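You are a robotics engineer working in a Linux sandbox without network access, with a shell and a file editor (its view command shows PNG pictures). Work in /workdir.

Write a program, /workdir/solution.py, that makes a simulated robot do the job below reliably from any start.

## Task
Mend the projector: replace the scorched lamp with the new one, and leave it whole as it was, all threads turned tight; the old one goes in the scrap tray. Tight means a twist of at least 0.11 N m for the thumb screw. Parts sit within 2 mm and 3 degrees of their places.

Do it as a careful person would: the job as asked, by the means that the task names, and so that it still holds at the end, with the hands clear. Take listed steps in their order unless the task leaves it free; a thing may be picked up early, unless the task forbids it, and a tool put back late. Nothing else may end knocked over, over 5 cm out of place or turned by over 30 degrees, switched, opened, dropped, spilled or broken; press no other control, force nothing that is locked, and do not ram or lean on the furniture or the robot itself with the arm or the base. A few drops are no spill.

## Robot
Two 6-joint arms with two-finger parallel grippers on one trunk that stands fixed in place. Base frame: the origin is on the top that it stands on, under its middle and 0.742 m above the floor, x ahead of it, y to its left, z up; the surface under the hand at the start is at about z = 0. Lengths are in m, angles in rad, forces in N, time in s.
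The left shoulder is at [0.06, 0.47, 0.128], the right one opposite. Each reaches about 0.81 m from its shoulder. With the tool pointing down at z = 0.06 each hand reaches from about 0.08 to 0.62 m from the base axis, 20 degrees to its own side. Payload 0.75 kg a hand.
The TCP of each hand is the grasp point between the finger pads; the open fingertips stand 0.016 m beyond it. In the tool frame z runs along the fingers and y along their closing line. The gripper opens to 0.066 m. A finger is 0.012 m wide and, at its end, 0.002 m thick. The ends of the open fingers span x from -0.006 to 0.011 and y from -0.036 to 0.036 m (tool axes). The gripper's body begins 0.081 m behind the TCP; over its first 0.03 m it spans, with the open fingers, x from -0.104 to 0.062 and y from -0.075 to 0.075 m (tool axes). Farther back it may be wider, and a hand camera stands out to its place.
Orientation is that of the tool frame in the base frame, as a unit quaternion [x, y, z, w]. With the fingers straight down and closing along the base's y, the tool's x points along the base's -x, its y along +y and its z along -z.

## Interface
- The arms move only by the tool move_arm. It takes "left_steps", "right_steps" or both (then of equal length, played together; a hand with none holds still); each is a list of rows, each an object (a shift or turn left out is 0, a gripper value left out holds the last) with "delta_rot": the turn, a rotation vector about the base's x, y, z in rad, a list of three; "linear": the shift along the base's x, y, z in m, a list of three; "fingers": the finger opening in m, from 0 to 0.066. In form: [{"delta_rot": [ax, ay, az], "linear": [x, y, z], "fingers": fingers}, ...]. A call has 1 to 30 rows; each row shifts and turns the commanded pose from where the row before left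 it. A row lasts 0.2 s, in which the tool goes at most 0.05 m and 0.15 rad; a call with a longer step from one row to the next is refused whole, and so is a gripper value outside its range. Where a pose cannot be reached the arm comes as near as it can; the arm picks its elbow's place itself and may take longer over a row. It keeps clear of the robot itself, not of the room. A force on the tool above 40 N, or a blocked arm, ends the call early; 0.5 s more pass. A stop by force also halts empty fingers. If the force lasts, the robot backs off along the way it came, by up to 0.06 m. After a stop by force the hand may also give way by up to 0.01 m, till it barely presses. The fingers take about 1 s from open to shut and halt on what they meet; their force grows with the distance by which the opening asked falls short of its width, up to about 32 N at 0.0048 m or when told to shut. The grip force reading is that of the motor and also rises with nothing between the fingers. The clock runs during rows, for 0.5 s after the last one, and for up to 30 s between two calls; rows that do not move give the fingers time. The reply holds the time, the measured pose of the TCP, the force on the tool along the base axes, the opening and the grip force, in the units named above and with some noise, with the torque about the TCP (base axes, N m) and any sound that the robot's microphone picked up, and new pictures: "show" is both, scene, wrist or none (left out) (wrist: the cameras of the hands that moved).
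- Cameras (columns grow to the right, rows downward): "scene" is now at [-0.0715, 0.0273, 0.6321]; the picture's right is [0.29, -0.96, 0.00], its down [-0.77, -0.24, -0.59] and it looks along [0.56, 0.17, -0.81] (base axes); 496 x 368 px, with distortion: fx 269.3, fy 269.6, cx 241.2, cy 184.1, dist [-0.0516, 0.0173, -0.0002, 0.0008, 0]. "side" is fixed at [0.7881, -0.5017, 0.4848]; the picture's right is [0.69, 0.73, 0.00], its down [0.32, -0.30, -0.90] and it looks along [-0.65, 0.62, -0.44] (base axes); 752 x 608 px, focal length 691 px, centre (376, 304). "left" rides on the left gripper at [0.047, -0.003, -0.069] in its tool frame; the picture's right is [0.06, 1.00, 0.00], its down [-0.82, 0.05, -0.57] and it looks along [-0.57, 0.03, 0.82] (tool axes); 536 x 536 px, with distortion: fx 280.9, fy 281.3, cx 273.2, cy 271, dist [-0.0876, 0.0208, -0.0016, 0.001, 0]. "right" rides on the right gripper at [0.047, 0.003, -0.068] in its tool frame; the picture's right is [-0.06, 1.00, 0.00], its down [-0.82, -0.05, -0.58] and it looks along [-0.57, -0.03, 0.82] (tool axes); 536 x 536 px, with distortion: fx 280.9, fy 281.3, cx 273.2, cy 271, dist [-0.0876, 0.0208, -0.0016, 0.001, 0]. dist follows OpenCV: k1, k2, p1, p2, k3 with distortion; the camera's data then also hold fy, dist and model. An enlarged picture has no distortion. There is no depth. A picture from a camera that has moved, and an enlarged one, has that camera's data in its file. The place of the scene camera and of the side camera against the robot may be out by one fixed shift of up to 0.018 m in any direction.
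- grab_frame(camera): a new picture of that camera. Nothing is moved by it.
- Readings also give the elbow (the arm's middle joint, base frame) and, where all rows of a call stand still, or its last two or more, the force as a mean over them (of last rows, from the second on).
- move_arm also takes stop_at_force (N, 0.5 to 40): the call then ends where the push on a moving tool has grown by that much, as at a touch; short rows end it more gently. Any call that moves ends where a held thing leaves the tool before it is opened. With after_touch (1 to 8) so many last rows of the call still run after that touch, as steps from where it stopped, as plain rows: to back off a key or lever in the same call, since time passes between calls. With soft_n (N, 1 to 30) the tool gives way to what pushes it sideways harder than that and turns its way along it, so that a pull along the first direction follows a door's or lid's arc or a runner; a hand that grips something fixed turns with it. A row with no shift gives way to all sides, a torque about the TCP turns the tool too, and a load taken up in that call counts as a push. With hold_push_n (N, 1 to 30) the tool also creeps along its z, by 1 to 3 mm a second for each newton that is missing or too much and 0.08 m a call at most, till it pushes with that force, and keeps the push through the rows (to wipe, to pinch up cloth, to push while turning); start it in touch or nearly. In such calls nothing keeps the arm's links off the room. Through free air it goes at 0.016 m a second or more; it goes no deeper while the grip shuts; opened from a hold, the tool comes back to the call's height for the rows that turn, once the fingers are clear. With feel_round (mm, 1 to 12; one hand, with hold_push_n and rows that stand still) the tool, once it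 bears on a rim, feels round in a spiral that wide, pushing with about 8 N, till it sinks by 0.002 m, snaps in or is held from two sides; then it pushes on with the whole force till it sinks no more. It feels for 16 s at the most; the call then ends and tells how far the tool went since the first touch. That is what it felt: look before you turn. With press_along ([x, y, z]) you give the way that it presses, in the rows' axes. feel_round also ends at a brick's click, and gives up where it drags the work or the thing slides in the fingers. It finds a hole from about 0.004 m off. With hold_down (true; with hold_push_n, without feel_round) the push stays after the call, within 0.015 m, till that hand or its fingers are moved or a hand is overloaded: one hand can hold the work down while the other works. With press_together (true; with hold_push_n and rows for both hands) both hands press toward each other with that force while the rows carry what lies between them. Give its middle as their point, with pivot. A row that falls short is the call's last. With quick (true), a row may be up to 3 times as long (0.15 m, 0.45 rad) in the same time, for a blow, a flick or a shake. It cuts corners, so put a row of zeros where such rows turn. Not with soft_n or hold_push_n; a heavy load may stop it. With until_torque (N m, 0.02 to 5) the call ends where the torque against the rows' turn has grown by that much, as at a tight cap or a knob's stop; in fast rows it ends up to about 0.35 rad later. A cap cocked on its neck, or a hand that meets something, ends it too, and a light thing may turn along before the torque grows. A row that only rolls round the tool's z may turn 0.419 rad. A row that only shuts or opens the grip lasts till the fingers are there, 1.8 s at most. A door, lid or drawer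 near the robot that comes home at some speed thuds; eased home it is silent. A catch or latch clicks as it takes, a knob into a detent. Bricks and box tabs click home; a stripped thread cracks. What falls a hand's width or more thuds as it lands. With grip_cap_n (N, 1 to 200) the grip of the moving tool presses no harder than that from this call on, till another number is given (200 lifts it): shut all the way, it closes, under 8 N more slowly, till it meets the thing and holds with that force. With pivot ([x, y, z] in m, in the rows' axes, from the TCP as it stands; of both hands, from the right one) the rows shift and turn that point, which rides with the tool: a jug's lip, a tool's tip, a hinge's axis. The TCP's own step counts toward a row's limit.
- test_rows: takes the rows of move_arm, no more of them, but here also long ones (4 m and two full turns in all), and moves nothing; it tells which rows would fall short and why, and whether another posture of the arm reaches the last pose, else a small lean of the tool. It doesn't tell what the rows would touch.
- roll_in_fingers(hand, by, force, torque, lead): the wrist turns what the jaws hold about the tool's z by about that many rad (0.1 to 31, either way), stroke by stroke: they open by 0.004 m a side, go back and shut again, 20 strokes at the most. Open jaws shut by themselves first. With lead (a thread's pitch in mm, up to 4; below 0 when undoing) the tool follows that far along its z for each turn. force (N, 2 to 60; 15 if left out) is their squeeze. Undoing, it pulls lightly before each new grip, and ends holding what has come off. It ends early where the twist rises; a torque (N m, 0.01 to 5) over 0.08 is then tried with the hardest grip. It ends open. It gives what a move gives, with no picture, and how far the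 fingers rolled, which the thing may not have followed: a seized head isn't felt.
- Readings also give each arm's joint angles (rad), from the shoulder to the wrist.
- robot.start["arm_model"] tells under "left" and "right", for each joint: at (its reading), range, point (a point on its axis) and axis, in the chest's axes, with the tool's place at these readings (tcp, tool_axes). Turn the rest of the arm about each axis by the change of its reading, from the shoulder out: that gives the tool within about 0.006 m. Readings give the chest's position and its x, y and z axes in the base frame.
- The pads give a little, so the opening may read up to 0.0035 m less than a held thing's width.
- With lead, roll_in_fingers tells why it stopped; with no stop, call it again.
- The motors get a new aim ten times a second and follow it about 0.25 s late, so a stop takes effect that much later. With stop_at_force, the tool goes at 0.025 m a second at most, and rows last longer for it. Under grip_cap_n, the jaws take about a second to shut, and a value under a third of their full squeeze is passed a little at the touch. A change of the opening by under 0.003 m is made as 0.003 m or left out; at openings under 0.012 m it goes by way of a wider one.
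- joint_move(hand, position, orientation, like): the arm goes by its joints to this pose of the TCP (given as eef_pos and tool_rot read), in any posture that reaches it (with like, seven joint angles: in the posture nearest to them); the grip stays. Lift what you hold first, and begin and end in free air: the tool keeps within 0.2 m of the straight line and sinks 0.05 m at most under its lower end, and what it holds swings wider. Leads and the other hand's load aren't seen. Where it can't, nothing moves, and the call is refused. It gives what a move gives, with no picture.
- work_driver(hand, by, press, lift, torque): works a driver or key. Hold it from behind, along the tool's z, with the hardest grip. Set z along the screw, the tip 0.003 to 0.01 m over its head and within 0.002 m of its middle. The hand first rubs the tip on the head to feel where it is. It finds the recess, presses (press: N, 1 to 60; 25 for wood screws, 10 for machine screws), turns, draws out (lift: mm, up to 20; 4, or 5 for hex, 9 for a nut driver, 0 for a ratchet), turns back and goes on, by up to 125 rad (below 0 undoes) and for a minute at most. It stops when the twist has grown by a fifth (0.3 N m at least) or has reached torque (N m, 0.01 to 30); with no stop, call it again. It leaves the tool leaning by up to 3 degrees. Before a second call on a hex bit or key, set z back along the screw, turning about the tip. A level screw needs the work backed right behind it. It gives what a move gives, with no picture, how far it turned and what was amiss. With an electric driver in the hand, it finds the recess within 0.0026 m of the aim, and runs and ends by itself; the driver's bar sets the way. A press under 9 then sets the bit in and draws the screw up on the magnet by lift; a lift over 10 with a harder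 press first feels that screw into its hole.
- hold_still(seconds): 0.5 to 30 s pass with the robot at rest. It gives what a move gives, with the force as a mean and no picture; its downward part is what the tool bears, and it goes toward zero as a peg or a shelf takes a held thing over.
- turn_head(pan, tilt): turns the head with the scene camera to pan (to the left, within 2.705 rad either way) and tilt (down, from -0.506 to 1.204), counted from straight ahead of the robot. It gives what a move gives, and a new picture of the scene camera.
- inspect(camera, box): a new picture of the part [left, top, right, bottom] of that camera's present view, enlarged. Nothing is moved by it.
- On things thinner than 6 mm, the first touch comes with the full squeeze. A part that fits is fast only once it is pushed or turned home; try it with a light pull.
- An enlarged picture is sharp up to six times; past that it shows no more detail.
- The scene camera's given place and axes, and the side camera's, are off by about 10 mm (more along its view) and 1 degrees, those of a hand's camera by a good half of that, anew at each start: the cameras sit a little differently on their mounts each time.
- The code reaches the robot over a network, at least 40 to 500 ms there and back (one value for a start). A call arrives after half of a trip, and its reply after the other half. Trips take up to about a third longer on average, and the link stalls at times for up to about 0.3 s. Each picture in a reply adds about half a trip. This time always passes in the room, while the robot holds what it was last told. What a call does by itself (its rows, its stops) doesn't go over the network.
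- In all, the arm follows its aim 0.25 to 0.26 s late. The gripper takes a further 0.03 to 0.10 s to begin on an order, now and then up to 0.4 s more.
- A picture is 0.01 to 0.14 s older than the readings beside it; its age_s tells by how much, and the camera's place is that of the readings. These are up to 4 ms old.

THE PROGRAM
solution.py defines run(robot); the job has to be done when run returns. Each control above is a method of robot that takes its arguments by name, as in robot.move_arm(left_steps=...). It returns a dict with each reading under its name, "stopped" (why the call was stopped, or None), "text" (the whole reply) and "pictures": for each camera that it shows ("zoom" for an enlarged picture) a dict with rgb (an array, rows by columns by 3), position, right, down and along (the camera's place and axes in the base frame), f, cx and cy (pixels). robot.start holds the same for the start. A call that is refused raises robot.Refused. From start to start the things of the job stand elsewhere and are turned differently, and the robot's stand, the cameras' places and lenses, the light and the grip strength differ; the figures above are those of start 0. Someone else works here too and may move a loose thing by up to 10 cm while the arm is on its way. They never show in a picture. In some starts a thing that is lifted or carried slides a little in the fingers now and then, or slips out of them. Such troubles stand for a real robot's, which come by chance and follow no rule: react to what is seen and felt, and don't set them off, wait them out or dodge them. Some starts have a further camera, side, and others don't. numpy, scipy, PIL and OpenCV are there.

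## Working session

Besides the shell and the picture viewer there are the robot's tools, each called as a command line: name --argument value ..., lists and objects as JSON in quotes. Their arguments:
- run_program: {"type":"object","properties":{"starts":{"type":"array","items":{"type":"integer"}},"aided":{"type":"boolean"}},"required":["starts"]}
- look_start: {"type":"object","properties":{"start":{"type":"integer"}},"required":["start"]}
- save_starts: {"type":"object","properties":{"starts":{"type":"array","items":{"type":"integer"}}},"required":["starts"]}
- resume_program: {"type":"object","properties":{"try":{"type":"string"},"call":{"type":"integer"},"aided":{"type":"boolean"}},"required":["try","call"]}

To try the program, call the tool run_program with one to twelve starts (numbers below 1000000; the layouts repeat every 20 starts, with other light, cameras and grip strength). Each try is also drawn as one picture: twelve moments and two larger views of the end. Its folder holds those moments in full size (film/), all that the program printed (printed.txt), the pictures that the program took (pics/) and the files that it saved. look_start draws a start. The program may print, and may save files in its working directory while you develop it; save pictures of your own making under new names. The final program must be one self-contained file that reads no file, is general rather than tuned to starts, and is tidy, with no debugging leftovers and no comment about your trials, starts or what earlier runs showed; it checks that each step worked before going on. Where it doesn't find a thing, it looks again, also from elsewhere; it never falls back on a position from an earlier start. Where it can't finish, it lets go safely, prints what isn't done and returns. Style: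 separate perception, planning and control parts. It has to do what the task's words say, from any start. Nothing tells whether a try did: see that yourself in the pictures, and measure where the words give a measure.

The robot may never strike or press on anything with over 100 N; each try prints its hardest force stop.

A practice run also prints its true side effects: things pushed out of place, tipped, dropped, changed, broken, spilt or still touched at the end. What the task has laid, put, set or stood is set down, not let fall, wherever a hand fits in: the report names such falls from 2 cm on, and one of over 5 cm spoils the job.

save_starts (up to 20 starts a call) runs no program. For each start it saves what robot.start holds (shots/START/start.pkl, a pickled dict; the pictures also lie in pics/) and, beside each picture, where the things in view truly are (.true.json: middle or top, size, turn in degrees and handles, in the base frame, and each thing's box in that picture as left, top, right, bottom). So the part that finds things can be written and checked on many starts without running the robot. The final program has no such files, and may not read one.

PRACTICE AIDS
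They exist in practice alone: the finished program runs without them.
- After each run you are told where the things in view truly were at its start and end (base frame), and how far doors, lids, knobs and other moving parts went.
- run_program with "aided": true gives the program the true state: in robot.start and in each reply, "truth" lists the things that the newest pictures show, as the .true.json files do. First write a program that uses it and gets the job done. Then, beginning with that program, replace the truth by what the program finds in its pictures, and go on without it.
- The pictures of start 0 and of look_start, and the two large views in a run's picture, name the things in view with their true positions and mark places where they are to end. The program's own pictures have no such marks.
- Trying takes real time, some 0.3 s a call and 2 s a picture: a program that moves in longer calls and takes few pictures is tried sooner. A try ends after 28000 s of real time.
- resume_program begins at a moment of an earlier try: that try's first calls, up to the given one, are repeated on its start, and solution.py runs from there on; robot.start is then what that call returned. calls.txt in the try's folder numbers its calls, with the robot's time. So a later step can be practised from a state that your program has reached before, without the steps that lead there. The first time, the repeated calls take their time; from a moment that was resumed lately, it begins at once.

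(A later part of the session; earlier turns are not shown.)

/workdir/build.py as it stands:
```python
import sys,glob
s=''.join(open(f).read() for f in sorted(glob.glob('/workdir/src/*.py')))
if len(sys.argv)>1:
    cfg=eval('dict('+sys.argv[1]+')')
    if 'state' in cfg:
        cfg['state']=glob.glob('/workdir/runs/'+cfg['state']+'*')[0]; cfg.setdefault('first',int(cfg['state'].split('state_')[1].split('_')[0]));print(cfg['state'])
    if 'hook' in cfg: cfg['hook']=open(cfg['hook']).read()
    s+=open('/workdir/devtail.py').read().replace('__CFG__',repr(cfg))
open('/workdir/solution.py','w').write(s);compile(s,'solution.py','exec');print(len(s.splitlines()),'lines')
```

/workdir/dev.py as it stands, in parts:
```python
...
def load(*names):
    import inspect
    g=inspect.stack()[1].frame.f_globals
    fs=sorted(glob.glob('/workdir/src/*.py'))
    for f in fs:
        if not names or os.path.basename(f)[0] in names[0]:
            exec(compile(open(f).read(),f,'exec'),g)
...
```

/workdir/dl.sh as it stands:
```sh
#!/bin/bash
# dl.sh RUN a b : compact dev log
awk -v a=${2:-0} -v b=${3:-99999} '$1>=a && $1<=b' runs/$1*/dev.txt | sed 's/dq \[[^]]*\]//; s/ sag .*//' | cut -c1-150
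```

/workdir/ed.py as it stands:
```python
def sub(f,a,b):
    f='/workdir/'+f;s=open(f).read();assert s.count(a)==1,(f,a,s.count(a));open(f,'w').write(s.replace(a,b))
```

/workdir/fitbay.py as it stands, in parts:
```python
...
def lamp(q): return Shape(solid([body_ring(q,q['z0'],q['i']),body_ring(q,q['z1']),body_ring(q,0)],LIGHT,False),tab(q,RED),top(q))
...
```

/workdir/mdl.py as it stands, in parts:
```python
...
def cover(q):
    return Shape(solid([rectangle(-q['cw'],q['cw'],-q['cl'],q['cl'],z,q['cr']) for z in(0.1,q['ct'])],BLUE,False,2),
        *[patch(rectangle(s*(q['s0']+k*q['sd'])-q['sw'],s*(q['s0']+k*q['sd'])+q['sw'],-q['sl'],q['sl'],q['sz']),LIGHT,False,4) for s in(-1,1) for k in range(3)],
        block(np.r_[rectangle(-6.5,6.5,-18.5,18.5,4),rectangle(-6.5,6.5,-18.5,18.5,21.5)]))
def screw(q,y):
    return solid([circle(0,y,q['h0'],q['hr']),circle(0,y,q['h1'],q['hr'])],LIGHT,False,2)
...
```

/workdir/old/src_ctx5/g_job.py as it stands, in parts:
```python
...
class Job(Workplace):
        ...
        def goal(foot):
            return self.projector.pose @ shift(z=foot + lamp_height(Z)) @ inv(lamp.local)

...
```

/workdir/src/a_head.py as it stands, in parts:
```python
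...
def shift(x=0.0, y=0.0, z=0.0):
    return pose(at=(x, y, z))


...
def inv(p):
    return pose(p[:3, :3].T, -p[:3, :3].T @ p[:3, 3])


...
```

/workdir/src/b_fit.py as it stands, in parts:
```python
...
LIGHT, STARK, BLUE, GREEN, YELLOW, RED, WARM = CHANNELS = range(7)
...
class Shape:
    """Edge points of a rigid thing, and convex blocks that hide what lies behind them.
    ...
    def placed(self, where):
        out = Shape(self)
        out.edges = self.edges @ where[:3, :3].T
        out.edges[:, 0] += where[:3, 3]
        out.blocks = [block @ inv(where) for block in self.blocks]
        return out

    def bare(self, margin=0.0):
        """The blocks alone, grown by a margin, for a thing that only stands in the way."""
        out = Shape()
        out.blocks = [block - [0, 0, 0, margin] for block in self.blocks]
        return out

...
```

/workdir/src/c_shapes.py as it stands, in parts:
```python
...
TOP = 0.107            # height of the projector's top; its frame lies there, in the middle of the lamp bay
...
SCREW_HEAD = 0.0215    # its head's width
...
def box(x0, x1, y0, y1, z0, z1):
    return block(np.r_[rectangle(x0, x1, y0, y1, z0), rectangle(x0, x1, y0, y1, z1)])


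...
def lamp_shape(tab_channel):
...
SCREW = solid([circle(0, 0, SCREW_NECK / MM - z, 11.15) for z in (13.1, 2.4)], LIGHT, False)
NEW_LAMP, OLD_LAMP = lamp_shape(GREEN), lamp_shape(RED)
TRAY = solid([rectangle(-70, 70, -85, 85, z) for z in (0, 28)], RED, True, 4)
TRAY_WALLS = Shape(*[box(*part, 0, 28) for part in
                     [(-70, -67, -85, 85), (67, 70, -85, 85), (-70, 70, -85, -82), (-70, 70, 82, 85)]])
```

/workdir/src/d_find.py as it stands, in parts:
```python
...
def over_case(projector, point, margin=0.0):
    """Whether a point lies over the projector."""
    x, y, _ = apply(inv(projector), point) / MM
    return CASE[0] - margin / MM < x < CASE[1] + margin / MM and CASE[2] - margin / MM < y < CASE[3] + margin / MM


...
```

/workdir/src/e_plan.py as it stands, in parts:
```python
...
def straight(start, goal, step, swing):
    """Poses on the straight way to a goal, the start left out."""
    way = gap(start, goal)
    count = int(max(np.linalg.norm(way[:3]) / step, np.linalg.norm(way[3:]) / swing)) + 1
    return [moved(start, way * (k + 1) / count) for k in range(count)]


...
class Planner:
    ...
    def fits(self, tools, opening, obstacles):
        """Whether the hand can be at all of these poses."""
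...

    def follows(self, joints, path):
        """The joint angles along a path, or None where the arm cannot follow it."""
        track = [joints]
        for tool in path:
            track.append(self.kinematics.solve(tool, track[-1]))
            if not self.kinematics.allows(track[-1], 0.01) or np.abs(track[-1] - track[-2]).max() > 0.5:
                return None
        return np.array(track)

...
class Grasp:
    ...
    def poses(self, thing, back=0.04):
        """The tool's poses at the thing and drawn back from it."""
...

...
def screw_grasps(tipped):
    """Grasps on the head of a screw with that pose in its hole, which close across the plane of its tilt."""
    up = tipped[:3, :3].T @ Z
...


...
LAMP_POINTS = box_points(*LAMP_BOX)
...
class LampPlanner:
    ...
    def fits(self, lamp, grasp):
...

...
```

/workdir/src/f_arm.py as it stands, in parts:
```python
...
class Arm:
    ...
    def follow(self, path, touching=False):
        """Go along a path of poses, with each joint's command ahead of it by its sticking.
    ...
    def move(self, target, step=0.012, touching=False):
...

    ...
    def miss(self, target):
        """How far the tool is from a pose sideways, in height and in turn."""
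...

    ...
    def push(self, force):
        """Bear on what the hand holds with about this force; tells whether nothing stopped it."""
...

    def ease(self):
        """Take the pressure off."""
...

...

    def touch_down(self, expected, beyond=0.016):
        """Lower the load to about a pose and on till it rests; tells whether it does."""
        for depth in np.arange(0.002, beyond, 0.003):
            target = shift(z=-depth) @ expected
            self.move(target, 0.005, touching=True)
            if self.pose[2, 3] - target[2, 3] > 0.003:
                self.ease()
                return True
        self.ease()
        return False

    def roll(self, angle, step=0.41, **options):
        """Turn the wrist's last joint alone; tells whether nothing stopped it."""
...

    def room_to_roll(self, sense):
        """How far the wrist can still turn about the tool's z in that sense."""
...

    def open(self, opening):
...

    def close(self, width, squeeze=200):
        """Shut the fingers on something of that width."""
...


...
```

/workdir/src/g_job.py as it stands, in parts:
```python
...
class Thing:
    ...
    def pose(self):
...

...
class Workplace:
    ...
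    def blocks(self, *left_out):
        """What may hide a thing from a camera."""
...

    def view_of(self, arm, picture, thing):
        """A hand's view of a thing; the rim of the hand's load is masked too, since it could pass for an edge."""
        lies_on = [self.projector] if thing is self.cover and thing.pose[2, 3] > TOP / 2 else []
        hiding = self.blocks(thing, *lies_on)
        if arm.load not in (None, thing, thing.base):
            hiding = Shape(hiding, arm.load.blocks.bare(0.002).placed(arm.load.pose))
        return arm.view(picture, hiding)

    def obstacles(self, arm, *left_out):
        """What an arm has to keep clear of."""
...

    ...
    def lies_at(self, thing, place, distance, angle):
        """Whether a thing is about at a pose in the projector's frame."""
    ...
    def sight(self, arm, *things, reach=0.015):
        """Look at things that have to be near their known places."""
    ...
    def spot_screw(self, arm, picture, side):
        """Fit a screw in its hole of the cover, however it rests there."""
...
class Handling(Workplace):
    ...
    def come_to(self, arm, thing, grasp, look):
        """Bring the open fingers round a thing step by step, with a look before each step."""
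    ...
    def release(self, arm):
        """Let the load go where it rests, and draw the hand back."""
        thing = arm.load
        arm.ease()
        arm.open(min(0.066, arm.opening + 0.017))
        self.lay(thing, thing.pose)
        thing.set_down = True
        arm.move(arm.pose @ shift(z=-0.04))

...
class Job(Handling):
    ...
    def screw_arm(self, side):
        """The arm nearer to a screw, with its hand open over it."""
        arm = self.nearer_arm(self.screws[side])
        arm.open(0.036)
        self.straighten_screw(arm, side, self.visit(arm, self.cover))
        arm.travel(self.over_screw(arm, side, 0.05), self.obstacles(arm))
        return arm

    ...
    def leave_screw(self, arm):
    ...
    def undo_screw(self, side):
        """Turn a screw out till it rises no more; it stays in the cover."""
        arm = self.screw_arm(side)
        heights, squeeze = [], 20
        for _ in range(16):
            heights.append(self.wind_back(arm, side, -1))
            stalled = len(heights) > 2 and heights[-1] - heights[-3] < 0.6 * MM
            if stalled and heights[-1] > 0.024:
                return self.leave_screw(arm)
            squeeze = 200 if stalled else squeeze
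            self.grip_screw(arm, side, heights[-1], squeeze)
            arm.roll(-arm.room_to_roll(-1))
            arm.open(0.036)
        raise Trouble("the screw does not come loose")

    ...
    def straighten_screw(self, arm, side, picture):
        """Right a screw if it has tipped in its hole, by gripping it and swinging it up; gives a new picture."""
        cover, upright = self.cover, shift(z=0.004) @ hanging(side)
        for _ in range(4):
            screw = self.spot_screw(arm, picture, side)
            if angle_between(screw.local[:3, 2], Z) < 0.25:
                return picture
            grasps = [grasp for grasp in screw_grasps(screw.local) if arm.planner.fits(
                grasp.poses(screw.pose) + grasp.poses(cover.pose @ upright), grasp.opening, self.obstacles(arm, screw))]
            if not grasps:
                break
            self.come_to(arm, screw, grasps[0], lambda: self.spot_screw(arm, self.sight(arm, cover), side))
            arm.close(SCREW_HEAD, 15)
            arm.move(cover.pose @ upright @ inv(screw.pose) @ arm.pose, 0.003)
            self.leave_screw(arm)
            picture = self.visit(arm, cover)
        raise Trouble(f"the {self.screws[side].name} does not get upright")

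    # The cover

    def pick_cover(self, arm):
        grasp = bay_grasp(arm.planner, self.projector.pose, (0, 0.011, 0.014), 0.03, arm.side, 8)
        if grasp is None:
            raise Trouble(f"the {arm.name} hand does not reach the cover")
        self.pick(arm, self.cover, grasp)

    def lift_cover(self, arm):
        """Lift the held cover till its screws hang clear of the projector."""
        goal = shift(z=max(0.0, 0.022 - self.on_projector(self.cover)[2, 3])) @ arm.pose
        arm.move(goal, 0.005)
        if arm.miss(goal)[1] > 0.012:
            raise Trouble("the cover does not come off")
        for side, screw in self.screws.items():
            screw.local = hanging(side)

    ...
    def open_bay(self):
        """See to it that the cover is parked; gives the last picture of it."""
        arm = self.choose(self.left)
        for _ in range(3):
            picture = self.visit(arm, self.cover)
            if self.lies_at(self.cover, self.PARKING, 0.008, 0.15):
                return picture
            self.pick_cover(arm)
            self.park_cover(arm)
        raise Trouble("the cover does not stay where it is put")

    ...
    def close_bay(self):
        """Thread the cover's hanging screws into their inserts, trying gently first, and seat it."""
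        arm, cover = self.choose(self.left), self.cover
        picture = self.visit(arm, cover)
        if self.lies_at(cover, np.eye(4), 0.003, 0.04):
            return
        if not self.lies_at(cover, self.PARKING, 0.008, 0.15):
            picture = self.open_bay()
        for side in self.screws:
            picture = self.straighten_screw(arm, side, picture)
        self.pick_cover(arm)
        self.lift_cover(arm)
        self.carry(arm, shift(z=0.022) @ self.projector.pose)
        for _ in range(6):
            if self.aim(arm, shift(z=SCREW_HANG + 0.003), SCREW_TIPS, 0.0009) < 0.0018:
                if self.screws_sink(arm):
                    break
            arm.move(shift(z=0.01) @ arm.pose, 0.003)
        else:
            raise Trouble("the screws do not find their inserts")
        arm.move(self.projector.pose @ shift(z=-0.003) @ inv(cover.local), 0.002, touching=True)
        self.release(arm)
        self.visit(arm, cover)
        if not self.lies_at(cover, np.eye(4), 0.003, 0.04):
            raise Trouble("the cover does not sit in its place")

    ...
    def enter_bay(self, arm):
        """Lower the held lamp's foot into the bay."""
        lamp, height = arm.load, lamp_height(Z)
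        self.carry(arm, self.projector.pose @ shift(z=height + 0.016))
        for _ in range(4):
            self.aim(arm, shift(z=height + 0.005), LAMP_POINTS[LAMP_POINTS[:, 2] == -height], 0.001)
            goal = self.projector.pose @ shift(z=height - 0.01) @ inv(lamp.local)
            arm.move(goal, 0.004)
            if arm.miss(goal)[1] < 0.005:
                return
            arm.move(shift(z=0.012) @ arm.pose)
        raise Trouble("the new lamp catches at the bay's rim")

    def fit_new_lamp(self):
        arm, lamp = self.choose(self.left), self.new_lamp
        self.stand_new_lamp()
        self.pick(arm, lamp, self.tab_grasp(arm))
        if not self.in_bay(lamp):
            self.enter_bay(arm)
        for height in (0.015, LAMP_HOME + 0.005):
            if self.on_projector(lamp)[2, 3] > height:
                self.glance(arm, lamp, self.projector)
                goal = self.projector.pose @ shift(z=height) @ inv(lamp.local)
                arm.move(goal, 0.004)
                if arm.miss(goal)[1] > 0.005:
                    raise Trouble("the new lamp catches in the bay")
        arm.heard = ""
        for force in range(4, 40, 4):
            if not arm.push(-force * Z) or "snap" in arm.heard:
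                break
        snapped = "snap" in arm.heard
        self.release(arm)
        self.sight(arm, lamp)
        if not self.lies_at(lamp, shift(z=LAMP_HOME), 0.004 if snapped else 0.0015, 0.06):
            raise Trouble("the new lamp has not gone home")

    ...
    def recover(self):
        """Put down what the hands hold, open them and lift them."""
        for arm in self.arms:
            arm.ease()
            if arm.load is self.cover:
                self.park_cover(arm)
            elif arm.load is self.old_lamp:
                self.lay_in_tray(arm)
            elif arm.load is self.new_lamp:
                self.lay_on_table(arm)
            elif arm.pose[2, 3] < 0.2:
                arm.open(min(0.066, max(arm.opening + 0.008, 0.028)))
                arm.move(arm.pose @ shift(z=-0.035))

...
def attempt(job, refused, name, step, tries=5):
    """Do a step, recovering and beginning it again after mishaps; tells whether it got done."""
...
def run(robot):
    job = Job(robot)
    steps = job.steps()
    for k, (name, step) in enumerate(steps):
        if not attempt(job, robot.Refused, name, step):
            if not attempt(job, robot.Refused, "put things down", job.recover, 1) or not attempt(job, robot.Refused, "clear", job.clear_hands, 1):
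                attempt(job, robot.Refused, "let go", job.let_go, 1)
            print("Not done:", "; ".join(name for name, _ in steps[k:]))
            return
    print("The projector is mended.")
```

```bash
cd /workdir && mkdir -p old/src_ctx7 && cp src/*.py old/src_ctx7/ && python3 - <<'EOF'
from ed import sub
sub('src/c_shapes.py','''NEW_LAMP, OLD_LAMP = lamp_shape(GREEN), lamp_shape(RED)
''','''NEW_LAMP, OLD_LAMP = lamp_shape(GREEN), lamp_shape(RED)
LAMP_FOOT = box(-33, 33, -42, 42, -60, -40)
''')
sub('src/g_job.py','''        """A hand's view of a thing; the rim of the hand's load is masked too, since it could pass for an edge."""
        lies_on = [self.projector] if thing is self.cover and thing.pose[2, 3] > TOP / 2 else []
        hiding = self.blocks(thing, *lies_on)
        if arm.load not in (None, thing, thing.base):
            hiding = Shape(hiding, arm.load.blocks.bare(0.002).placed(arm.load.pose))
''','''        """A hand's view of a thing. Masked too are its load's rim, and a lamp's dark foot over the dark bay."""
        lies_on = [self.projector] if thing is self.cover and thing.pose[2, 3] > TOP / 2 else []
        hiding = self.blocks(thing, *lies_on)
        if arm.load not in (None, thing, thing.base):
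            hiding = Shape(hiding, arm.load.blocks.bare(0.002).placed(arm.load.pose))
        if thing is arm.load and thing.points is LAMP_POINTS and over_case(self.projector.pose, thing.pose[:3, 3]):
            hiding = Shape(hiding, LAMP_FOOT.placed(thing.pose))
''')
sub('src/f_arm.py','''    def touch_down(self, expected''','''    def lower(self, goal):
        """Lower the load to a pose, urging it with a few newtons at most; tells whether it gets there."""
        for lead in (0.0, 0.004, 0.008):
            self.move(shift(z=-lead) @ goal, 0.004, touching=True)
            if self.pose[2, 3] < goal[2, 3] + 0.004:
                return True
        self.ease()
        return False

    def draw_back(self, distance):
        """Draw the hand back along its fingers, as much of the distance as the arm can follow."""
        path = straight(self.pose, self.pose @ shift(z=-distance), 0.008, 0.1)
        while path and self.planner.follows(self.joints, path) is None:
            path.pop()
        if path:
            self.follow(path)

    def touch_down(self, expected''')
sub('src/g_job.py','''        thing.set_down = True
        arm.move(arm.pose @ shift(z=-0.04))''','''        thing.set_down = True
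        arm.draw_back(0.04)''')
sub('src/g_job.py','''        arm.open(0.036)
        arm.move(arm.pose @ shift(z=-0.03))''','''        arm.open(0.036)
        arm.draw_back(0.03)''')
sub('src/g_job.py','''                arm.move(arm.pose @ shift(z=-0.035))''','''                arm.draw_back(0.035)''')
sub('src/g_job.py','''            arm.roll(-arm.room_to_roll(-1))
            arm.open(0.036)
''','''            if heights[-1] > 0.0238:
                arm.push(-2 * Z)      # keeps the screw on its thread as it comes free
            arm.roll(-arm.room_to_roll(-1))
            arm.ease()
            arm.open(0.036)
''')
sub('src/g_job.py','''            goal = self.projector.pose @ shift(z=height - 0.01) @ inv(lamp.local)
            arm.move(goal, 0.004)
            if arm.miss(goal)[1] < 0.005:
                return
''','''            if arm.lower(self.projector.pose @ shift(z=height - 0.011) @ inv(lamp.local)):
                return
''')
sub('src/g_job.py','''                goal = self.projector.pose @ shift(z=height) @ inv(lamp.local)
                arm.move(goal, 0.004)
                if arm.miss(goal)[1] > 0.005:
                    raise''','''                if not arm.lower(self.projector.pose @ shift(z=height) @ inv(lamp.local)):
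                    raise''')
sub('src/g_job.py','''            grasps = [grasp for grasp in screw_grasps(screw.local) if arm.planner.fits(
                grasp.poses(screw.pose) + grasp.poses(cover.pose @ upright), grasp.opening, self.obstacles(arm, screw))]
            if not grasps:
                break
            self.come_to(arm, screw, grasps[0], lambda: self.spot_screw(arm, self.sight(arm, cover), side))
            arm.close(SCREW_HEAD, 15)
            arm.move(cover.pose @ upright @ inv(screw.pose) @ arm.pose, 0.003)
            self.leave_screw(arm)
''','''            grasp = arm.planner.easiest(screw_grasps(screw.local), [screw.pose, cover.pose @ upright],
                                        self.obstacles(arm, screw))
            if grasp is None:
                break
            self.come_to(arm, screw, grasp, lambda: self.sight(arm, cover))
            arm.close(SCREW_HEAD, 15)
            arm.move(cover.pose @ upright @ inv(screw.pose) @ arm.pose, 0.003)
            if self.cover_seated():
                arm.push(-3 * Z)
            self.leave_screw(arm)
''')
sub('src/g_job.py','''    # The cover

''','''    # The cover

    def cover_seated(self):
        return self.lies_at(self.cover, np.eye(4), 0.003, 0.04)

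    def cover_parked(self):
        return self.lies_at(self.cover, self.PARKING, 0.008, 0.15)

''')
s=open('src/g_job.py').read()
s=s.replace('if self.lies_at(self.cover, self.PARKING, 0.008, 0.15):','if self.cover_parked():').replace('if not self.lies_at(cover, self.PARKING, 0.008, 0.15):','if not self.cover_parked():').replace('self.lies_at(cover, np.eye(4), 0.003, 0.04):','self.cover_seated():')
open('src/g_job.py','w').write(s)
sub('src/e_plan.py','''    def follows(self, joints, path):''','''    def easiest(self, grasps, places, obstacles):
        """The first grasp that fits a thing at all of its places, if possible without a long stretch; or None."""
        options = [(grasp, [tool for place in places for tool in grasp.poses(place)]) for grasp in grasps]
        options.sort(key=lambda option: max(0.55, *map(self.kinematics.stretch, option[1])))
        return next((grasp for grasp, tools in options if self.fits(tools, grasp.opening, obstacles)), None)

    def follows(self, joints, path):''')
sub('src/g_job.py','''            if not attempt(job, robot.Refused, "put things down", job.recover, 1) or not attempt(job, robot.Refused, "clear", job.clear_hands, 1):
                attempt(job, robot.Refused, "let go", job.let_go, 1)
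''','''            attempt(job, robot.Refused, "put things down", job.recover, 1)
            attempt(job, robot.Refused, "let go", job.let_go, 1)
''')
EOF
grep -n "cover_seated\|cover_parked" src/g_job.py; python3 build.py "halt=0"; grep -n "roll\|screw" runs/032_start27/dev.txt | sed -n 1,60p | cut -c1-120
```

```text
404:            if self.cover_seated():
412:    def cover_seated(self):
415:    def cover_parked(self):
445:            if self.cover_parked():
469:        if self.cover_seated():
471:        if not self.cover_parked():
488:        if not self.cover_seated():
2053 lines
36:  52    96 STEP 2 undo the left screw
40:  55   102   spot screw 1 1.00/27 [ 0.1 0. -0.2][ 0. -0.2 0. ]
42:  58   107   screw 1 20.59
43:  68   122   screw 1 21.25
44:  74   133   screw 1 22.18
45:  80   144   screw 1 22.84
46:  86   154   screw 1 23.58
47:  92   165   screw 1 24.3
48:  98   176   screw 1 24.98
49: 105   188   screw 1 25.27
50: 111   199   screw 1 25.54
51: 113   202 STEP 3 undo the right screw
57: 118   221   spot screw -1 0.90/24 [ 0.2 -0.1 -0.7][-0.3 -0.6 0. ]
60: 121   226   screw -1 20.52
61: 131   242   screw -1 21.32
62: 141   257   screw -1 21.97
63: 148   269   screw -1 22.72
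64: 154   281   screw -1 23.46
65: 161   293   screw -1 24.09
66: 169   306   screw -1 24.84
67: 176   318 >>> undo the right screw: the right screw does not stand in its insert
68: 179   323 STEP 3 undo the right screw
71: 183   333   spot screw -1 0.81/22 [1.5 0.7 3.1][ -1.5 -28.4  0. ]
74: 185   338   spot screw -1 0.95/24 [ 2.2 -2.3 4.1][ -9.3 -27.  0. ]
76: 187   340   spot screw -1 0.75/18 [ 0.1 -1.7 6.8][ -9.6 -27.  0. ]
78: 190   342   spot screw -1 0.68/17 [1.1 0.7 6.2][ -1. -28.9  0. ]
81: 198   356   spot screw -1 0.90/28 [-1.7 -1.5 5.8][-0.4 26.3 0. ]
82: 198   356 >>> undo the right screw: the right arm has no free way to [ 0.29 -0.01  0.18]
83: 198   356 STEP 3 undo the right screw
86: 200   359   spot screw -1 0.82/27 [-1.7 -0.8 5. ][ 1.5 27.  0. ]
90: 202   366   spot screw -1 0.73/22 [ 2.4 -0.7 1.9][1.5 2.7 0. ]
91: 202   366 >>> undo the right screw: the right screw has been moved
92: 203   367 >>> undo the right screw: the right arm cannot reach [ 0.3  -0.01  0.22]
93: 204   368 >>> undo the right screw: the right arm cannot reach [ 0.3  -0.01  0.22]
96: 207   377 >>> Not done: undo the right screw; take the cover off; put the old lamp in the tray; put the new lamp in;
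```

run_program --starts '[27,28,29,30,31,32,33,34]'

```text
start 27: the program ran to its end; ended at 887 s after 553 calls; force stops 0; side effects: none; picture: runs/033_start27/film.png
truly, at the start (base frame, m): lamp cover middle [0.271, 0.048, 0.115], turned -90.0 degrees; new lamp middle [0.325, 0.35, 0.03], turned -116.0 degrees; thumb screw middle [0.271, 0.104, 0.113], turned -90.0 degrees; thumb screw middle [0.271, -0.008, 0.113], turned -90.0 degrees; scrap tray top [0.29, -0.21, 0.004], turned -90.0 degrees; white projector middle [0.301, 0.1, 0.054], turned -90.0 degrees; scrap tray middle [0.29, -0.21, 0.014], turned -90.0 degrees; leaflet middle [0.583, -0.039, 0.133], turned -81.0 degrees
truly, at the end (base frame, m): lamp cover middle [0.27, 0.049, 0.115], turned -91.0 degrees; new lamp middle [0.269, 0.049, 0.065], turned -91.0 degrees; thumb screw middle [0.27, 0.105, 0.113], turned -27.0 degrees; thumb screw middle [0.269, -0.007, 0.113], turned -57.0 degrees; scorched lamp middle [0.292, -0.211, 0.043], turned -91.0 degrees; scrap tray top [0.29, -0.21, 0.004], turned -90.0 degrees; scrap tray middle [0.29, -0.21, 0.014], turned -90.0 degrees; white projector middle [0.299, 0.101, 0.054], turned -91.0 degrees; coiled network cable middle [0.66, -0.42, 0.01], turned -50.0 degrees
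[553] The projector is mended.
[553] END t 887 cpu 27

start 28: the program ran to its end; ended at 465 s after 301 calls; force stops 0; side effects: none; picture: runs/033_start28/film.png
truly, at the start (base frame, m): lamp cover middle [0.271, 0.098, 0.115], turned -90.0 degrees; new lamp middle [0.231, 0.494, 0.03], turned 162.0 degrees; thumb screw middle [0.271, 0.154, 0.113], turned -90.0 degrees; thumb screw middle [0.271, 0.042, 0.113], turned -90.0 degrees; scrap tray top [0.29, -0.16, 0.004], turned -90.0 degrees; white projector middle [0.3, 0.15, 0.054], turned -90.0 degrees; leaflet middle [0.588, 0.161, 0.133], turned -71.0 degrees; scrap tray middle [0.29, -0.16, 0.014], turned -90.0 degrees
truly, at the end (base frame, m): lamp cover middle [0.228, 0.267, 0.12], turned -135.0 degrees; new lamp middle [0.333, 0.549, 0.039], turned 152.0 degrees; thumb screw middle [0.267, 0.307, 0.117], turned -53.0 degrees; thumb screw middle [0.189, 0.227, 0.117], turned -47.0 degrees; scorched lamp middle [0.295, -0.169, 0.043], turned -89.0 degrees; scrap tray top [0.29, -0.16, 0.004], turned -90.0 degrees; white projector middle [0.301, 0.15, 0.054], turned -90.0 degrees; scrap tray middle [0.29, -0.16, 0.014], turned -90.0 degrees; coiled network cable middle [0.66, -0.37, 0.01], turned -50.0 degrees; leaflet middle [0.588, 0.161, 0.133], turned -71.0 degrees
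[234] put the old lamp in the tray: the tray cannot be made out
[243] put the old lamp in the tray: the tray cannot be made out
[252] put the old lamp in the tray: the tray cannot be made out
[261] put the old lamp in the tray: the tray cannot be made out
[270] put the old lamp in the tray: the tray cannot be made out
[279] put things down: the tray cannot be made out
[301] Not done: put the old lamp in the tray; put the new lamp in; put the cover back; tighten the left screw; tighten the right screw; take the hands clear
[301] END t 465 cpu 29

start 29: the program ran to its end; ended at 888 s after 493 calls; force stops 0; side effects: none; picture: runs/033_start29/film.png
truly, at the start (base frame, m): lamp cover middle [0.271, -0.002, 0.115], turned -90.0 degrees; new lamp middle [0.366, 0.276, 0.03], turned -154.0 degrees; thumb screw middle [0.271, 0.054, 0.113], turned -90.0 degrees; thumb screw middle [0.271, -0.058, 0.113], turned -90.0 degrees; scrap tray top [0.29, -0.26, 0.004], turned -90.0 degrees; white projector middle [0.301, 0.05, 0.054], turned -90.0 degrees; scrap tray middle [0.29, -0.26, 0.014], turned -90.0 degrees; leaflet middle [0.599, 0.037, 0.133], turned -101.0 degrees
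truly, at the end (base frame, m): lamp cover middle [0.271, -0.002, 0.115], turned -90.0 degrees; new lamp middle [0.271, -0.002, 0.065], turned -90.0 degrees; thumb screw middle [0.271, 0.054, 0.113], turned -19.0 degrees; thumb screw middle [0.271, -0.058, 0.113], turned -5.0 degrees; scorched lamp middle [0.291, -0.257, 0.043], turned -90.0 degrees; scrap tray top [0.29, -0.26, 0.004], turned -90.0 degrees; scrap tray middle [0.29, -0.26, 0.014], turned -90.0 degrees; coiled network cable middle [0.66, -0.47, 0.01], turned -50.0 degrees
[493] The projector is mended.
[493] END t 888 cpu 25

start 30: the program ran to its end; ended at 853 s after 515 calls; force stops 0; side effects: none; picture: runs/033_start30/film.png
truly, at the start (base frame, m): lamp cover middle [0.271, -0.052, 0.115], turned -90.0 degrees; new lamp middle [0.158, 0.276, 0.03], turned -52.0 degrees; thumb screw middle [0.271, 0.004, 0.113], turned -90.0 degrees; thumb screw middle [0.271, -0.108, 0.113], turned -90.0 degrees; scrap tray top [0.29, -0.31, 0.004], turned -90.0 degrees; white projector middle [0.3, 0.0, 0.054], turned -90.0 degrees; scrap tray middle [0.29, -0.31, 0.014], turned -90.0 degrees; leaflet middle [0.611, 0.11, 0.133], turned -86.0 degrees
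truly, at the end (base frame, m): lamp cover middle [0.267, -0.047, 0.115], turned -92.0 degrees; new lamp middle [0.267, -0.047, 0.065], turned -92.0 degrees; thumb screw middle [0.268, 0.009, 0.113], turned -25.0 degrees; thumb screw middle [0.265, -0.103, 0.113], turned -19.0 degrees; scorched lamp middle [0.291, -0.311, 0.043], turned -91.0 degrees; scrap tray top [0.29, -0.31, 0.004], turned -90.0 degrees; scrap tray middle [0.29, -0.31, 0.014], turned -90.0 degrees; coiled network cable middle [0.66, -0.52, 0.01], turned -50.0 degrees; slide clicker middle [0.68, 0.58, 0.009], turned -65.0 degrees
[515] The projector is mended.
[515] END t 853 cpu 25

start 31: the program ran to its end; ended at 960 s after 558 calls; force stops 0; side effects: none; picture: runs/033_start31/film.png
truly, at the start (base frame, m): lamp cover middle [0.221, -0.002, 0.115], turned -90.0 degrees; new lamp middle [0.167, 0.278, 0.03], turned 90.0 degrees; thumb screw middle [0.221, 0.054, 0.113], turned -90.0 degrees; thumb screw middle [0.221, -0.058, 0.113], turned -90.0 degrees; scrap tray top [0.24, -0.26, 0.004], turned -90.0 degrees; white projector middle [0.251, 0.05, 0.054], turned -90.0 degrees; scrap tray middle [0.24, -0.26, 0.014], turned -90.0 degrees; leaflet middle [0.585, 0.054, 0.133], turned -75.0 degrees
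truly, at the end (base frame, m): lamp cover middle [0.221, -0.003, 0.115], turned -90.0 degrees; new lamp middle [0.221, -0.002, 0.065], turned -90.0 degrees; thumb screw middle [0.221, 0.054, 0.113], turned -44.0 degrees; thumb screw middle [0.221, -0.058, 0.113], turned -23.0 degrees; scorched lamp middle [0.24, -0.26, 0.043], turned -90.0 degrees; scrap tray top [0.24, -0.26, 0.004], turned -90.0 degrees; scrap tray middle [0.24, -0.26, 0.014], turned -90.0 degrees; coiled network cable middle [0.61, -0.47, 0.01], turned -50.0 degrees; slide clicker middle [0.63, 0.63, 0.009], turned -65.0 degrees
[271] put the new lamp in: the new lamp is not where it should be
[308] put the new lamp in: the new lamp slipped from the fingers
[558] The projector is mended.
[558] END t 960 cpu 38

start 32: the program ran to its end; ended at 1049 s after 585 calls; force stops 2, the hardest at 40 N; side effects: none; picture: runs/033_start32/film.png
truly, at the start (base frame, m): lamp cover middle [0.271, 0.048, 0.115], turned -90.0 degrees; new lamp middle [0.22, 0.362, 0.03], turned 70.0 degrees; thumb screw middle [0.271, 0.104, 0.113], turned -90.0 degrees; thumb screw middle [0.271, -0.008, 0.113], turned -90.0 degrees; scrap tray top [0.29, -0.21, 0.004], turned -90.0 degrees; white projector middle [0.301, 0.1, 0.054], turned -90.0 degrees; scrap tray middle [0.29, -0.21, 0.014], turned -90.0 degrees; leaflet middle [0.654, 0.058, 0.133], turned -85.0 degrees
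truly, at the end (base frame, m): lamp cover middle [0.271, 0.047, 0.115], turned -90.0 degrees; new lamp middle [0.271, 0.048, 0.065], turned -90.0 degrees; thumb screw middle [0.271, 0.104, 0.113], turned -22.0 degrees; thumb screw middle [0.271, -0.008, 0.113], turned -16.0 degrees; scorched lamp middle [0.29, -0.2, 0.043], turned -91.0 degrees; scrap tray top [0.289, -0.21, 0.004], turned -89.0 degrees; scrap tray middle [0.289, -0.21, 0.014], turned -89.0 degrees; white projector middle [0.3, 0.1, 0.054], turned -90.0 degrees; coiled network cable middle [0.66, -0.42, 0.01], turned -50.0 degrees
[265] take the cover off: the cover finds nothing to rest on
[306] put the old lamp in the tray: the right arm was stopped on its way
[315] put the old lamp in the tray: the right arm was stopped on its way
[585] The projector is mended.
[585] END t 1049 cpu 38

start 33: the program ran to its end; ended at 721 s after 399 calls; force stops 0; side effects: svc screw0 on the floor; picture: runs/033_start33/film.png
truly, at the start (base frame, m): lamp cover middle [0.221, -0.052, 0.115], turned -90.0 degrees; new lamp middle [0.08, 0.242, 0.03], turned -12.0 degrees; thumb screw middle [0.221, 0.004, 0.113], turned -90.0 degrees; thumb screw middle [0.221, -0.108, 0.113], turned -90.0 degrees; scrap tray top [0.24, -0.31, 0.004], turned -90.0 degrees; white projector middle [0.25, 0.0, 0.054], turned -90.0 degrees; scrap tray middle [0.24, -0.31, 0.014], turned -90.0 degrees; leaflet middle [0.559, 0.127, 0.133], turned -77.0 degrees
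truly, at the end (base frame, m): lamp cover middle [0.179, 0.118, 0.12], turned -135.0 degrees; new lamp middle [0.222, -0.053, 0.065], turned -90.0 degrees; thumb screw middle [0.61, 1.851, -0.726], turned 48.0 degrees; thumb screw middle [0.139, 0.08, 0.117], turned -54.0 degrees; scorched lamp middle [0.242, -0.309, 0.043], turned -90.0 degrees; scrap tray top [0.24, -0.31, 0.004], turned -90.0 degrees; scrap tray middle [0.24, -0.31, 0.014], turned -90.0 degrees; coiled network cable middle [0.61, -0.52, 0.01], turned -50.0 degrees; slide clicker middle [0.63, 0.58, 0.009], turned -65.0 degrees; leaflet middle [0.559, 0.127, 0.133], turned -77.0 degrees
[301] put the new lamp in: the new lamp is not where it should be
[381] put the cover back: the left screw is not in the cover
[392] put the cover back: the left screw is not in the cover
[394] put the cover back: the left screw is not in the cover
[396] put the cover back: the left screw is not in the cover
[398] put the cover back: the left screw is not in the cover
[399] Not done: put the cover back; tighten the left screw; tighten the right screw; take the hands clear
[399] END t 721 cpu 29

start 34: the program ran to its end; ended at 847 s after 510 calls; force stops 0; side effects: none; picture: runs/033_start34/film.png
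truly, at the start (base frame, m): lamp cover middle [0.271, -0.002, 0.115], turned -90.0 degrees; new lamp middle [0.249, 0.395, 0.03], turned 32.0 degrees; thumb screw middle [0.271, 0.054, 0.113], turned -90.0 degrees; thumb screw middle [0.271, -0.058, 0.113], turned -90.0 degrees; scrap tray top [0.29, -0.26, 0.004], turned -90.0 degrees; white projector middle [0.301, 0.05, 0.054], turned -90.0 degrees; scrap tray middle [0.29, -0.26, 0.014], turned -90.0 degrees; leaflet middle [0.612, 0.078, 0.133], turned -104.0 degrees
truly, at the end (base frame, m): lamp cover middle [0.272, -0.002, 0.115], turned -90.0 degrees; new lamp middle [0.271, -0.002, 0.065], turned -90.0 degrees; thumb screw middle [0.271, 0.054, 0.113], turned -38.0 degrees; thumb screw middle [0.271, -0.058, 0.113], turned -20.0 degrees; scorched lamp middle [0.293, -0.259, 0.043], turned -91.0 degrees; scrap tray top [0.29, -0.26, 0.004], turned -90.0 degrees; scrap tray middle [0.29, -0.26, 0.014], turned -90.0 degrees; coiled network cable middle [0.66, -0.47, 0.01], turned -50.0 degrees
[510] The projector is mended.
[510] END t 847 cpu 28
```

```bash
cd /workdir; ./dl.sh 033_start28 200 262; ls runs/033_start28/*.jpg | head -40
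```

```text
 203   327   touch True [ 0.6 -1.3 -0.2][-0.1 -0.1 -0.1]
 206   335   travel l [0.224 0.268 0.23 ] miss [1.3 0.8 8.4] 5s
 207   335   spot l cover True 0.96/383 d [ 0.6 -1.3 -1. ][-0. -1.  0.5]  local [-42.5 168.3  1.8][ 0.3 -1.1 -44.6]
 207   335 STEP 5 put the old lamp in the tray
 208   339   travel l [0.33 0.47 0.25] miss [ 0.1  3.  14.4] 4s
 209   340   detect tray True [ 288.9 -168.8  0. ][ 0.  0. 177.5] 0.4s
 210   347   travel r [0.249 0.053 0.207] miss [ 0.6  7.  11.3] 6s
 211   347   spot r projector True 0.87/463 d [3. 4. 2.3][ 1.1 0.3 -2.2]  
 211   347   spot r old lamp True 0.67/142 d [ 0.2 -0.4 -1.2][ 1. -1.2 0.1]  local [ 0.3 -0.4 -26.2][ 1. -1.2 0.1]
 211   347  pick old lamp 0.012 lean 29 [263.9 102.9 80.8][ 1.1 -1.2 -0.9]
 213   351   travel r [0.262 0.079 0.141] miss [ 2.9  0.  15.4] 2s
 214   351   spot r projector True 0.75/137 d [-0.7 -1.2 -1.9][-0.2 -0.6 0.4]  
 214   351   spot r old lamp True 0.60/137 d [-0.1 0.2 1.2][-0.1 1.1 -0.6]  local [ 0.1 -0.2 -25. ][ 0.9 -0.1 -0.5]
 216   352   spot r projector True 0.73/110 d [-0.3 -0.4 -0.1][ 0.  0.1 -0.1]  
 216   352   spot r old lamp True 0.61/133 d [ 0.1 0.1 -0.1][0. 0.2 0. ]  local [ 0.2 -0.1 -25.1][ 0.9 0.1 -0.5]
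 218   354   spot r old lamp True 0.60/120 d [-0.2 0.2 -0.1][-0. -0.1 0.2]  local [ 0.  0.1 -25.2][ 0.9 0. -0.3]
 221   358   closed 0.012 0.0114
 222   359   push 4.0 True moved [-0.  0.1 0.1][ 0. -0.  0.1] F [0.8, 2.3, -7.2] 0.0114
 223   360   push 8.0 True moved [-0.1 0.  0. ][0.1 0. 0.2] F [0.5, 2.3, -6.3] 0.0114
 224   362    ! move_arm {'heard': 'pop'}
 224   362   push 12.0 True moved [0.7 0.7 3.3][ 0.3 0.2 -0. ] F [1.9, 0.9, -4.9] 0.0114
 226   371   travel r [ 0.289 -0.17   0.126] miss [ 3.3  1.  11.6] 5s
 227   371   spot r old lamp True 0.69/136 d [-0.4 0.1 -0.7][-1.9 -0. -0.6]  
 227   371   spot r tray False 1.00/34 d [-3.4 0.1 -1.5][-0.3 0.  1.1]  
 228   372   detect tray True [ 289.7 -168.2  0. ][ 0. -0. -0.9] 0.4s
 229   375   travel r [ 0.29  -0.171  0.127] miss [0.1 0.1 6.3] 2s
 230   375   spot r old lamp True 0.74/148 d [ 0. -0. -0.][-0.1 -0. -0. ]  
 230   375   spot r tray False 1.00/13 d [-4.2 -1.5 -1.4][-0.4 0. -0.4]  
 231   376   detect tray True [ 289.7 -169.1  0. ][ 0.  0. 177.6] 0.4s
 232   378   travel r [ 0.29  -0.172  0.127] miss [0.4 0.9 3.9] 2s
 233   378   spot r old lamp True 0.75/149 d [-0. 0. -0.][-0. 0. -0.]  
 233   378   spot r tray False 1.00/13 d [-4.1 -1.5 -1.3][-0.2 0.  1. ]  
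 234   380   detect tray True [ 289.7 -168.8  0. ][ -0.  0. 177.8] 0.4s
 234   380 >>> put the old lamp in the tray: the tray cannot be made out
 235   382   travel r [ 0.29  -0.171  0.127] miss [1.8 1.5 8.1] 2s
 236   382   spot r old lamp True 0.77/152 d [ 0. -0. -0.][-0.1 0.1 -0. ]  
 236   382   spot r tray False 1.00/13 d [-4.  6.2 -1.5][-0.3 0.  0.9]  
 237   384   detect tray True [ 289.6 -168.8  0. ][ 0.  0. 177.9] 0.4s
 238   386   travel r [ 0.29  -0.171  0.127] miss [1.  1.3 2.9] 2s
 239   386   spot r old lamp True 0.75/150 d [-0. 0. -0.][ 0.1 -0.1 0. ]  
 239   386   spot r tray False 1.00/13 d [-3.8 4. -1.5][-0.2 0.  0.4]  
 240   387   detect tray True [ 289.8 -169.   0. ][ 0.  0. 177.6] 0.4s
 241   390   travel r [ 0.29  -0.172  0.127] miss [1.2 1.1 7.7] 2s
 242   390   spot r old lamp True 0.73/144 d [-0. -0. 0.][ 0. -0. 0.]  
 242   390   spot r tray False 1.00/13 d [-3.9 3.9 -1.4][-0.1 0.  0.3]  
 243   391   detect tray True [ 289.7 -169.   0. ][ 0.  0. 177.6] 0.4s
 243   391 >>> put the old lamp in the tray: the tray cannot be made out
 244   394   travel r [ 0.29  -0.171  0.127] miss [ 2.8  2.3 11. ] 2s
 245   394   spot r old lamp True 0.77/153 d [ 0.  0. -0.1][-0.1 0.1 -0. ]  
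 245   394   spot r tray False 1.00/13 d [-4.  4.2 -1.7][-0.5 0.  1.1]  
 246   395   detect tray True [ 290.1 -151.8  0. ][-0. -0. 88.6] 0.4s
 247   397   travel r [ 0.29  -0.154  0.127] miss [1.5 1.8 8.1] 2s
 248   397   spot r old lamp True 0.71/141 d [-0.  0.  0.1][ 0.1 -0.  0. ]  
 248   397   spot r tray False 0.17/6 d [14.5 0.5 6.8][-1.5 -0.  1.8]  
 249   399   detect tray True [ 290.7 -169.   0. ][ 0.  0. 177.5] 0.4s
 250   401   travel r [ 0.291 -0.172  0.127] miss [1.3 0.9 6. ] 2s
 251   401   spot r old lamp True 0.72/144 d [-0. -0. 0.][0. 0. 0.]  
 251   401   spot r tray False 1.00/13 d [-4.9 4.1 -1.4][-0. -0.  0.5]  
 252   403   detect tray True [ 289.8 -168.4  0. ][-0.  0. -1.4] 0.4s
 252   403 >>> put the old lamp in the tray: the tray cannot be made out
 253   405   travel r [ 0.29  -0.171  0.127] miss [1.4 0.3 5.7] 2s
 254   405   spot r old lamp True 0.75/149 d [ 0. -0. 0.][-0. 0. -0.]  
 254   405   spot r tray False 1.00/12 d [-4.2 -1.5 -1.2][-0.1 0. -0.5]  
 255   406   detect tray True [ 289.6 -168.8  0. ][ 0.  0. 177.7] 0.4s
 256   409   travel r [ 0.29  -0.171  0.127] miss [1.2 0.5 2. ] 2s
 257   409   spot r old lamp True 0.76/152 d [ 0. 0. -0.][-0. -0. -0.]  
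 257   409   spot r tray False 1.00/13 d [-3.4 4.1 -1.4][-0.5 0.1 0.3]  
 258   410   detect tray True [ 290.1 -152.   0. ][ 0.  0. 88.7] 0.4s
 259   412   travel r [ 0.29  -0.154  0.127] miss [1.  1.5 5.6] 2s
 260   412   spot r old lamp True 0.74/147 d [-0. -0. 0.][ 0. -0. 0.]  
 260   412   spot r tray False 0.16/6 d [14.8 0.6 6.7][-1.5 -0.  1.8]  
 261   414   detect tray True [ 290.8 -168.8  0. ][ 0. -0. -1.8] 0.4s
 261   414 >>> put the old lamp in the tray: the tray cannot be made out
 262   416   travel r [ 0.291 -0.171  0.127] miss [3.1 2.  3.7] 2s
runs/033_start28/fit_0012_newlamp.jpg
runs/033_start28/fit_0014_newlamp.jpg
runs/033_start28/fit_0016_newlamp.jpg
runs/033_start28/fit_0022_newlamp.jpg
runs/033_start28/fit_0199_projector.jpg
runs/033_start28/fit_0211_oldlamp.jpg
runs/033_start28/fit_0214_oldlamp.jpg
runs/033_start28/fit_0216_oldlamp.jpg
runs/033_start28/fit_0218_oldlamp.jpg
runs/033_start28/fit_0227_oldlamp.jpg
runs/033_start28/fit_0248_tray.jpg
runs/033_start28/fit_0260_tray.jpg
```

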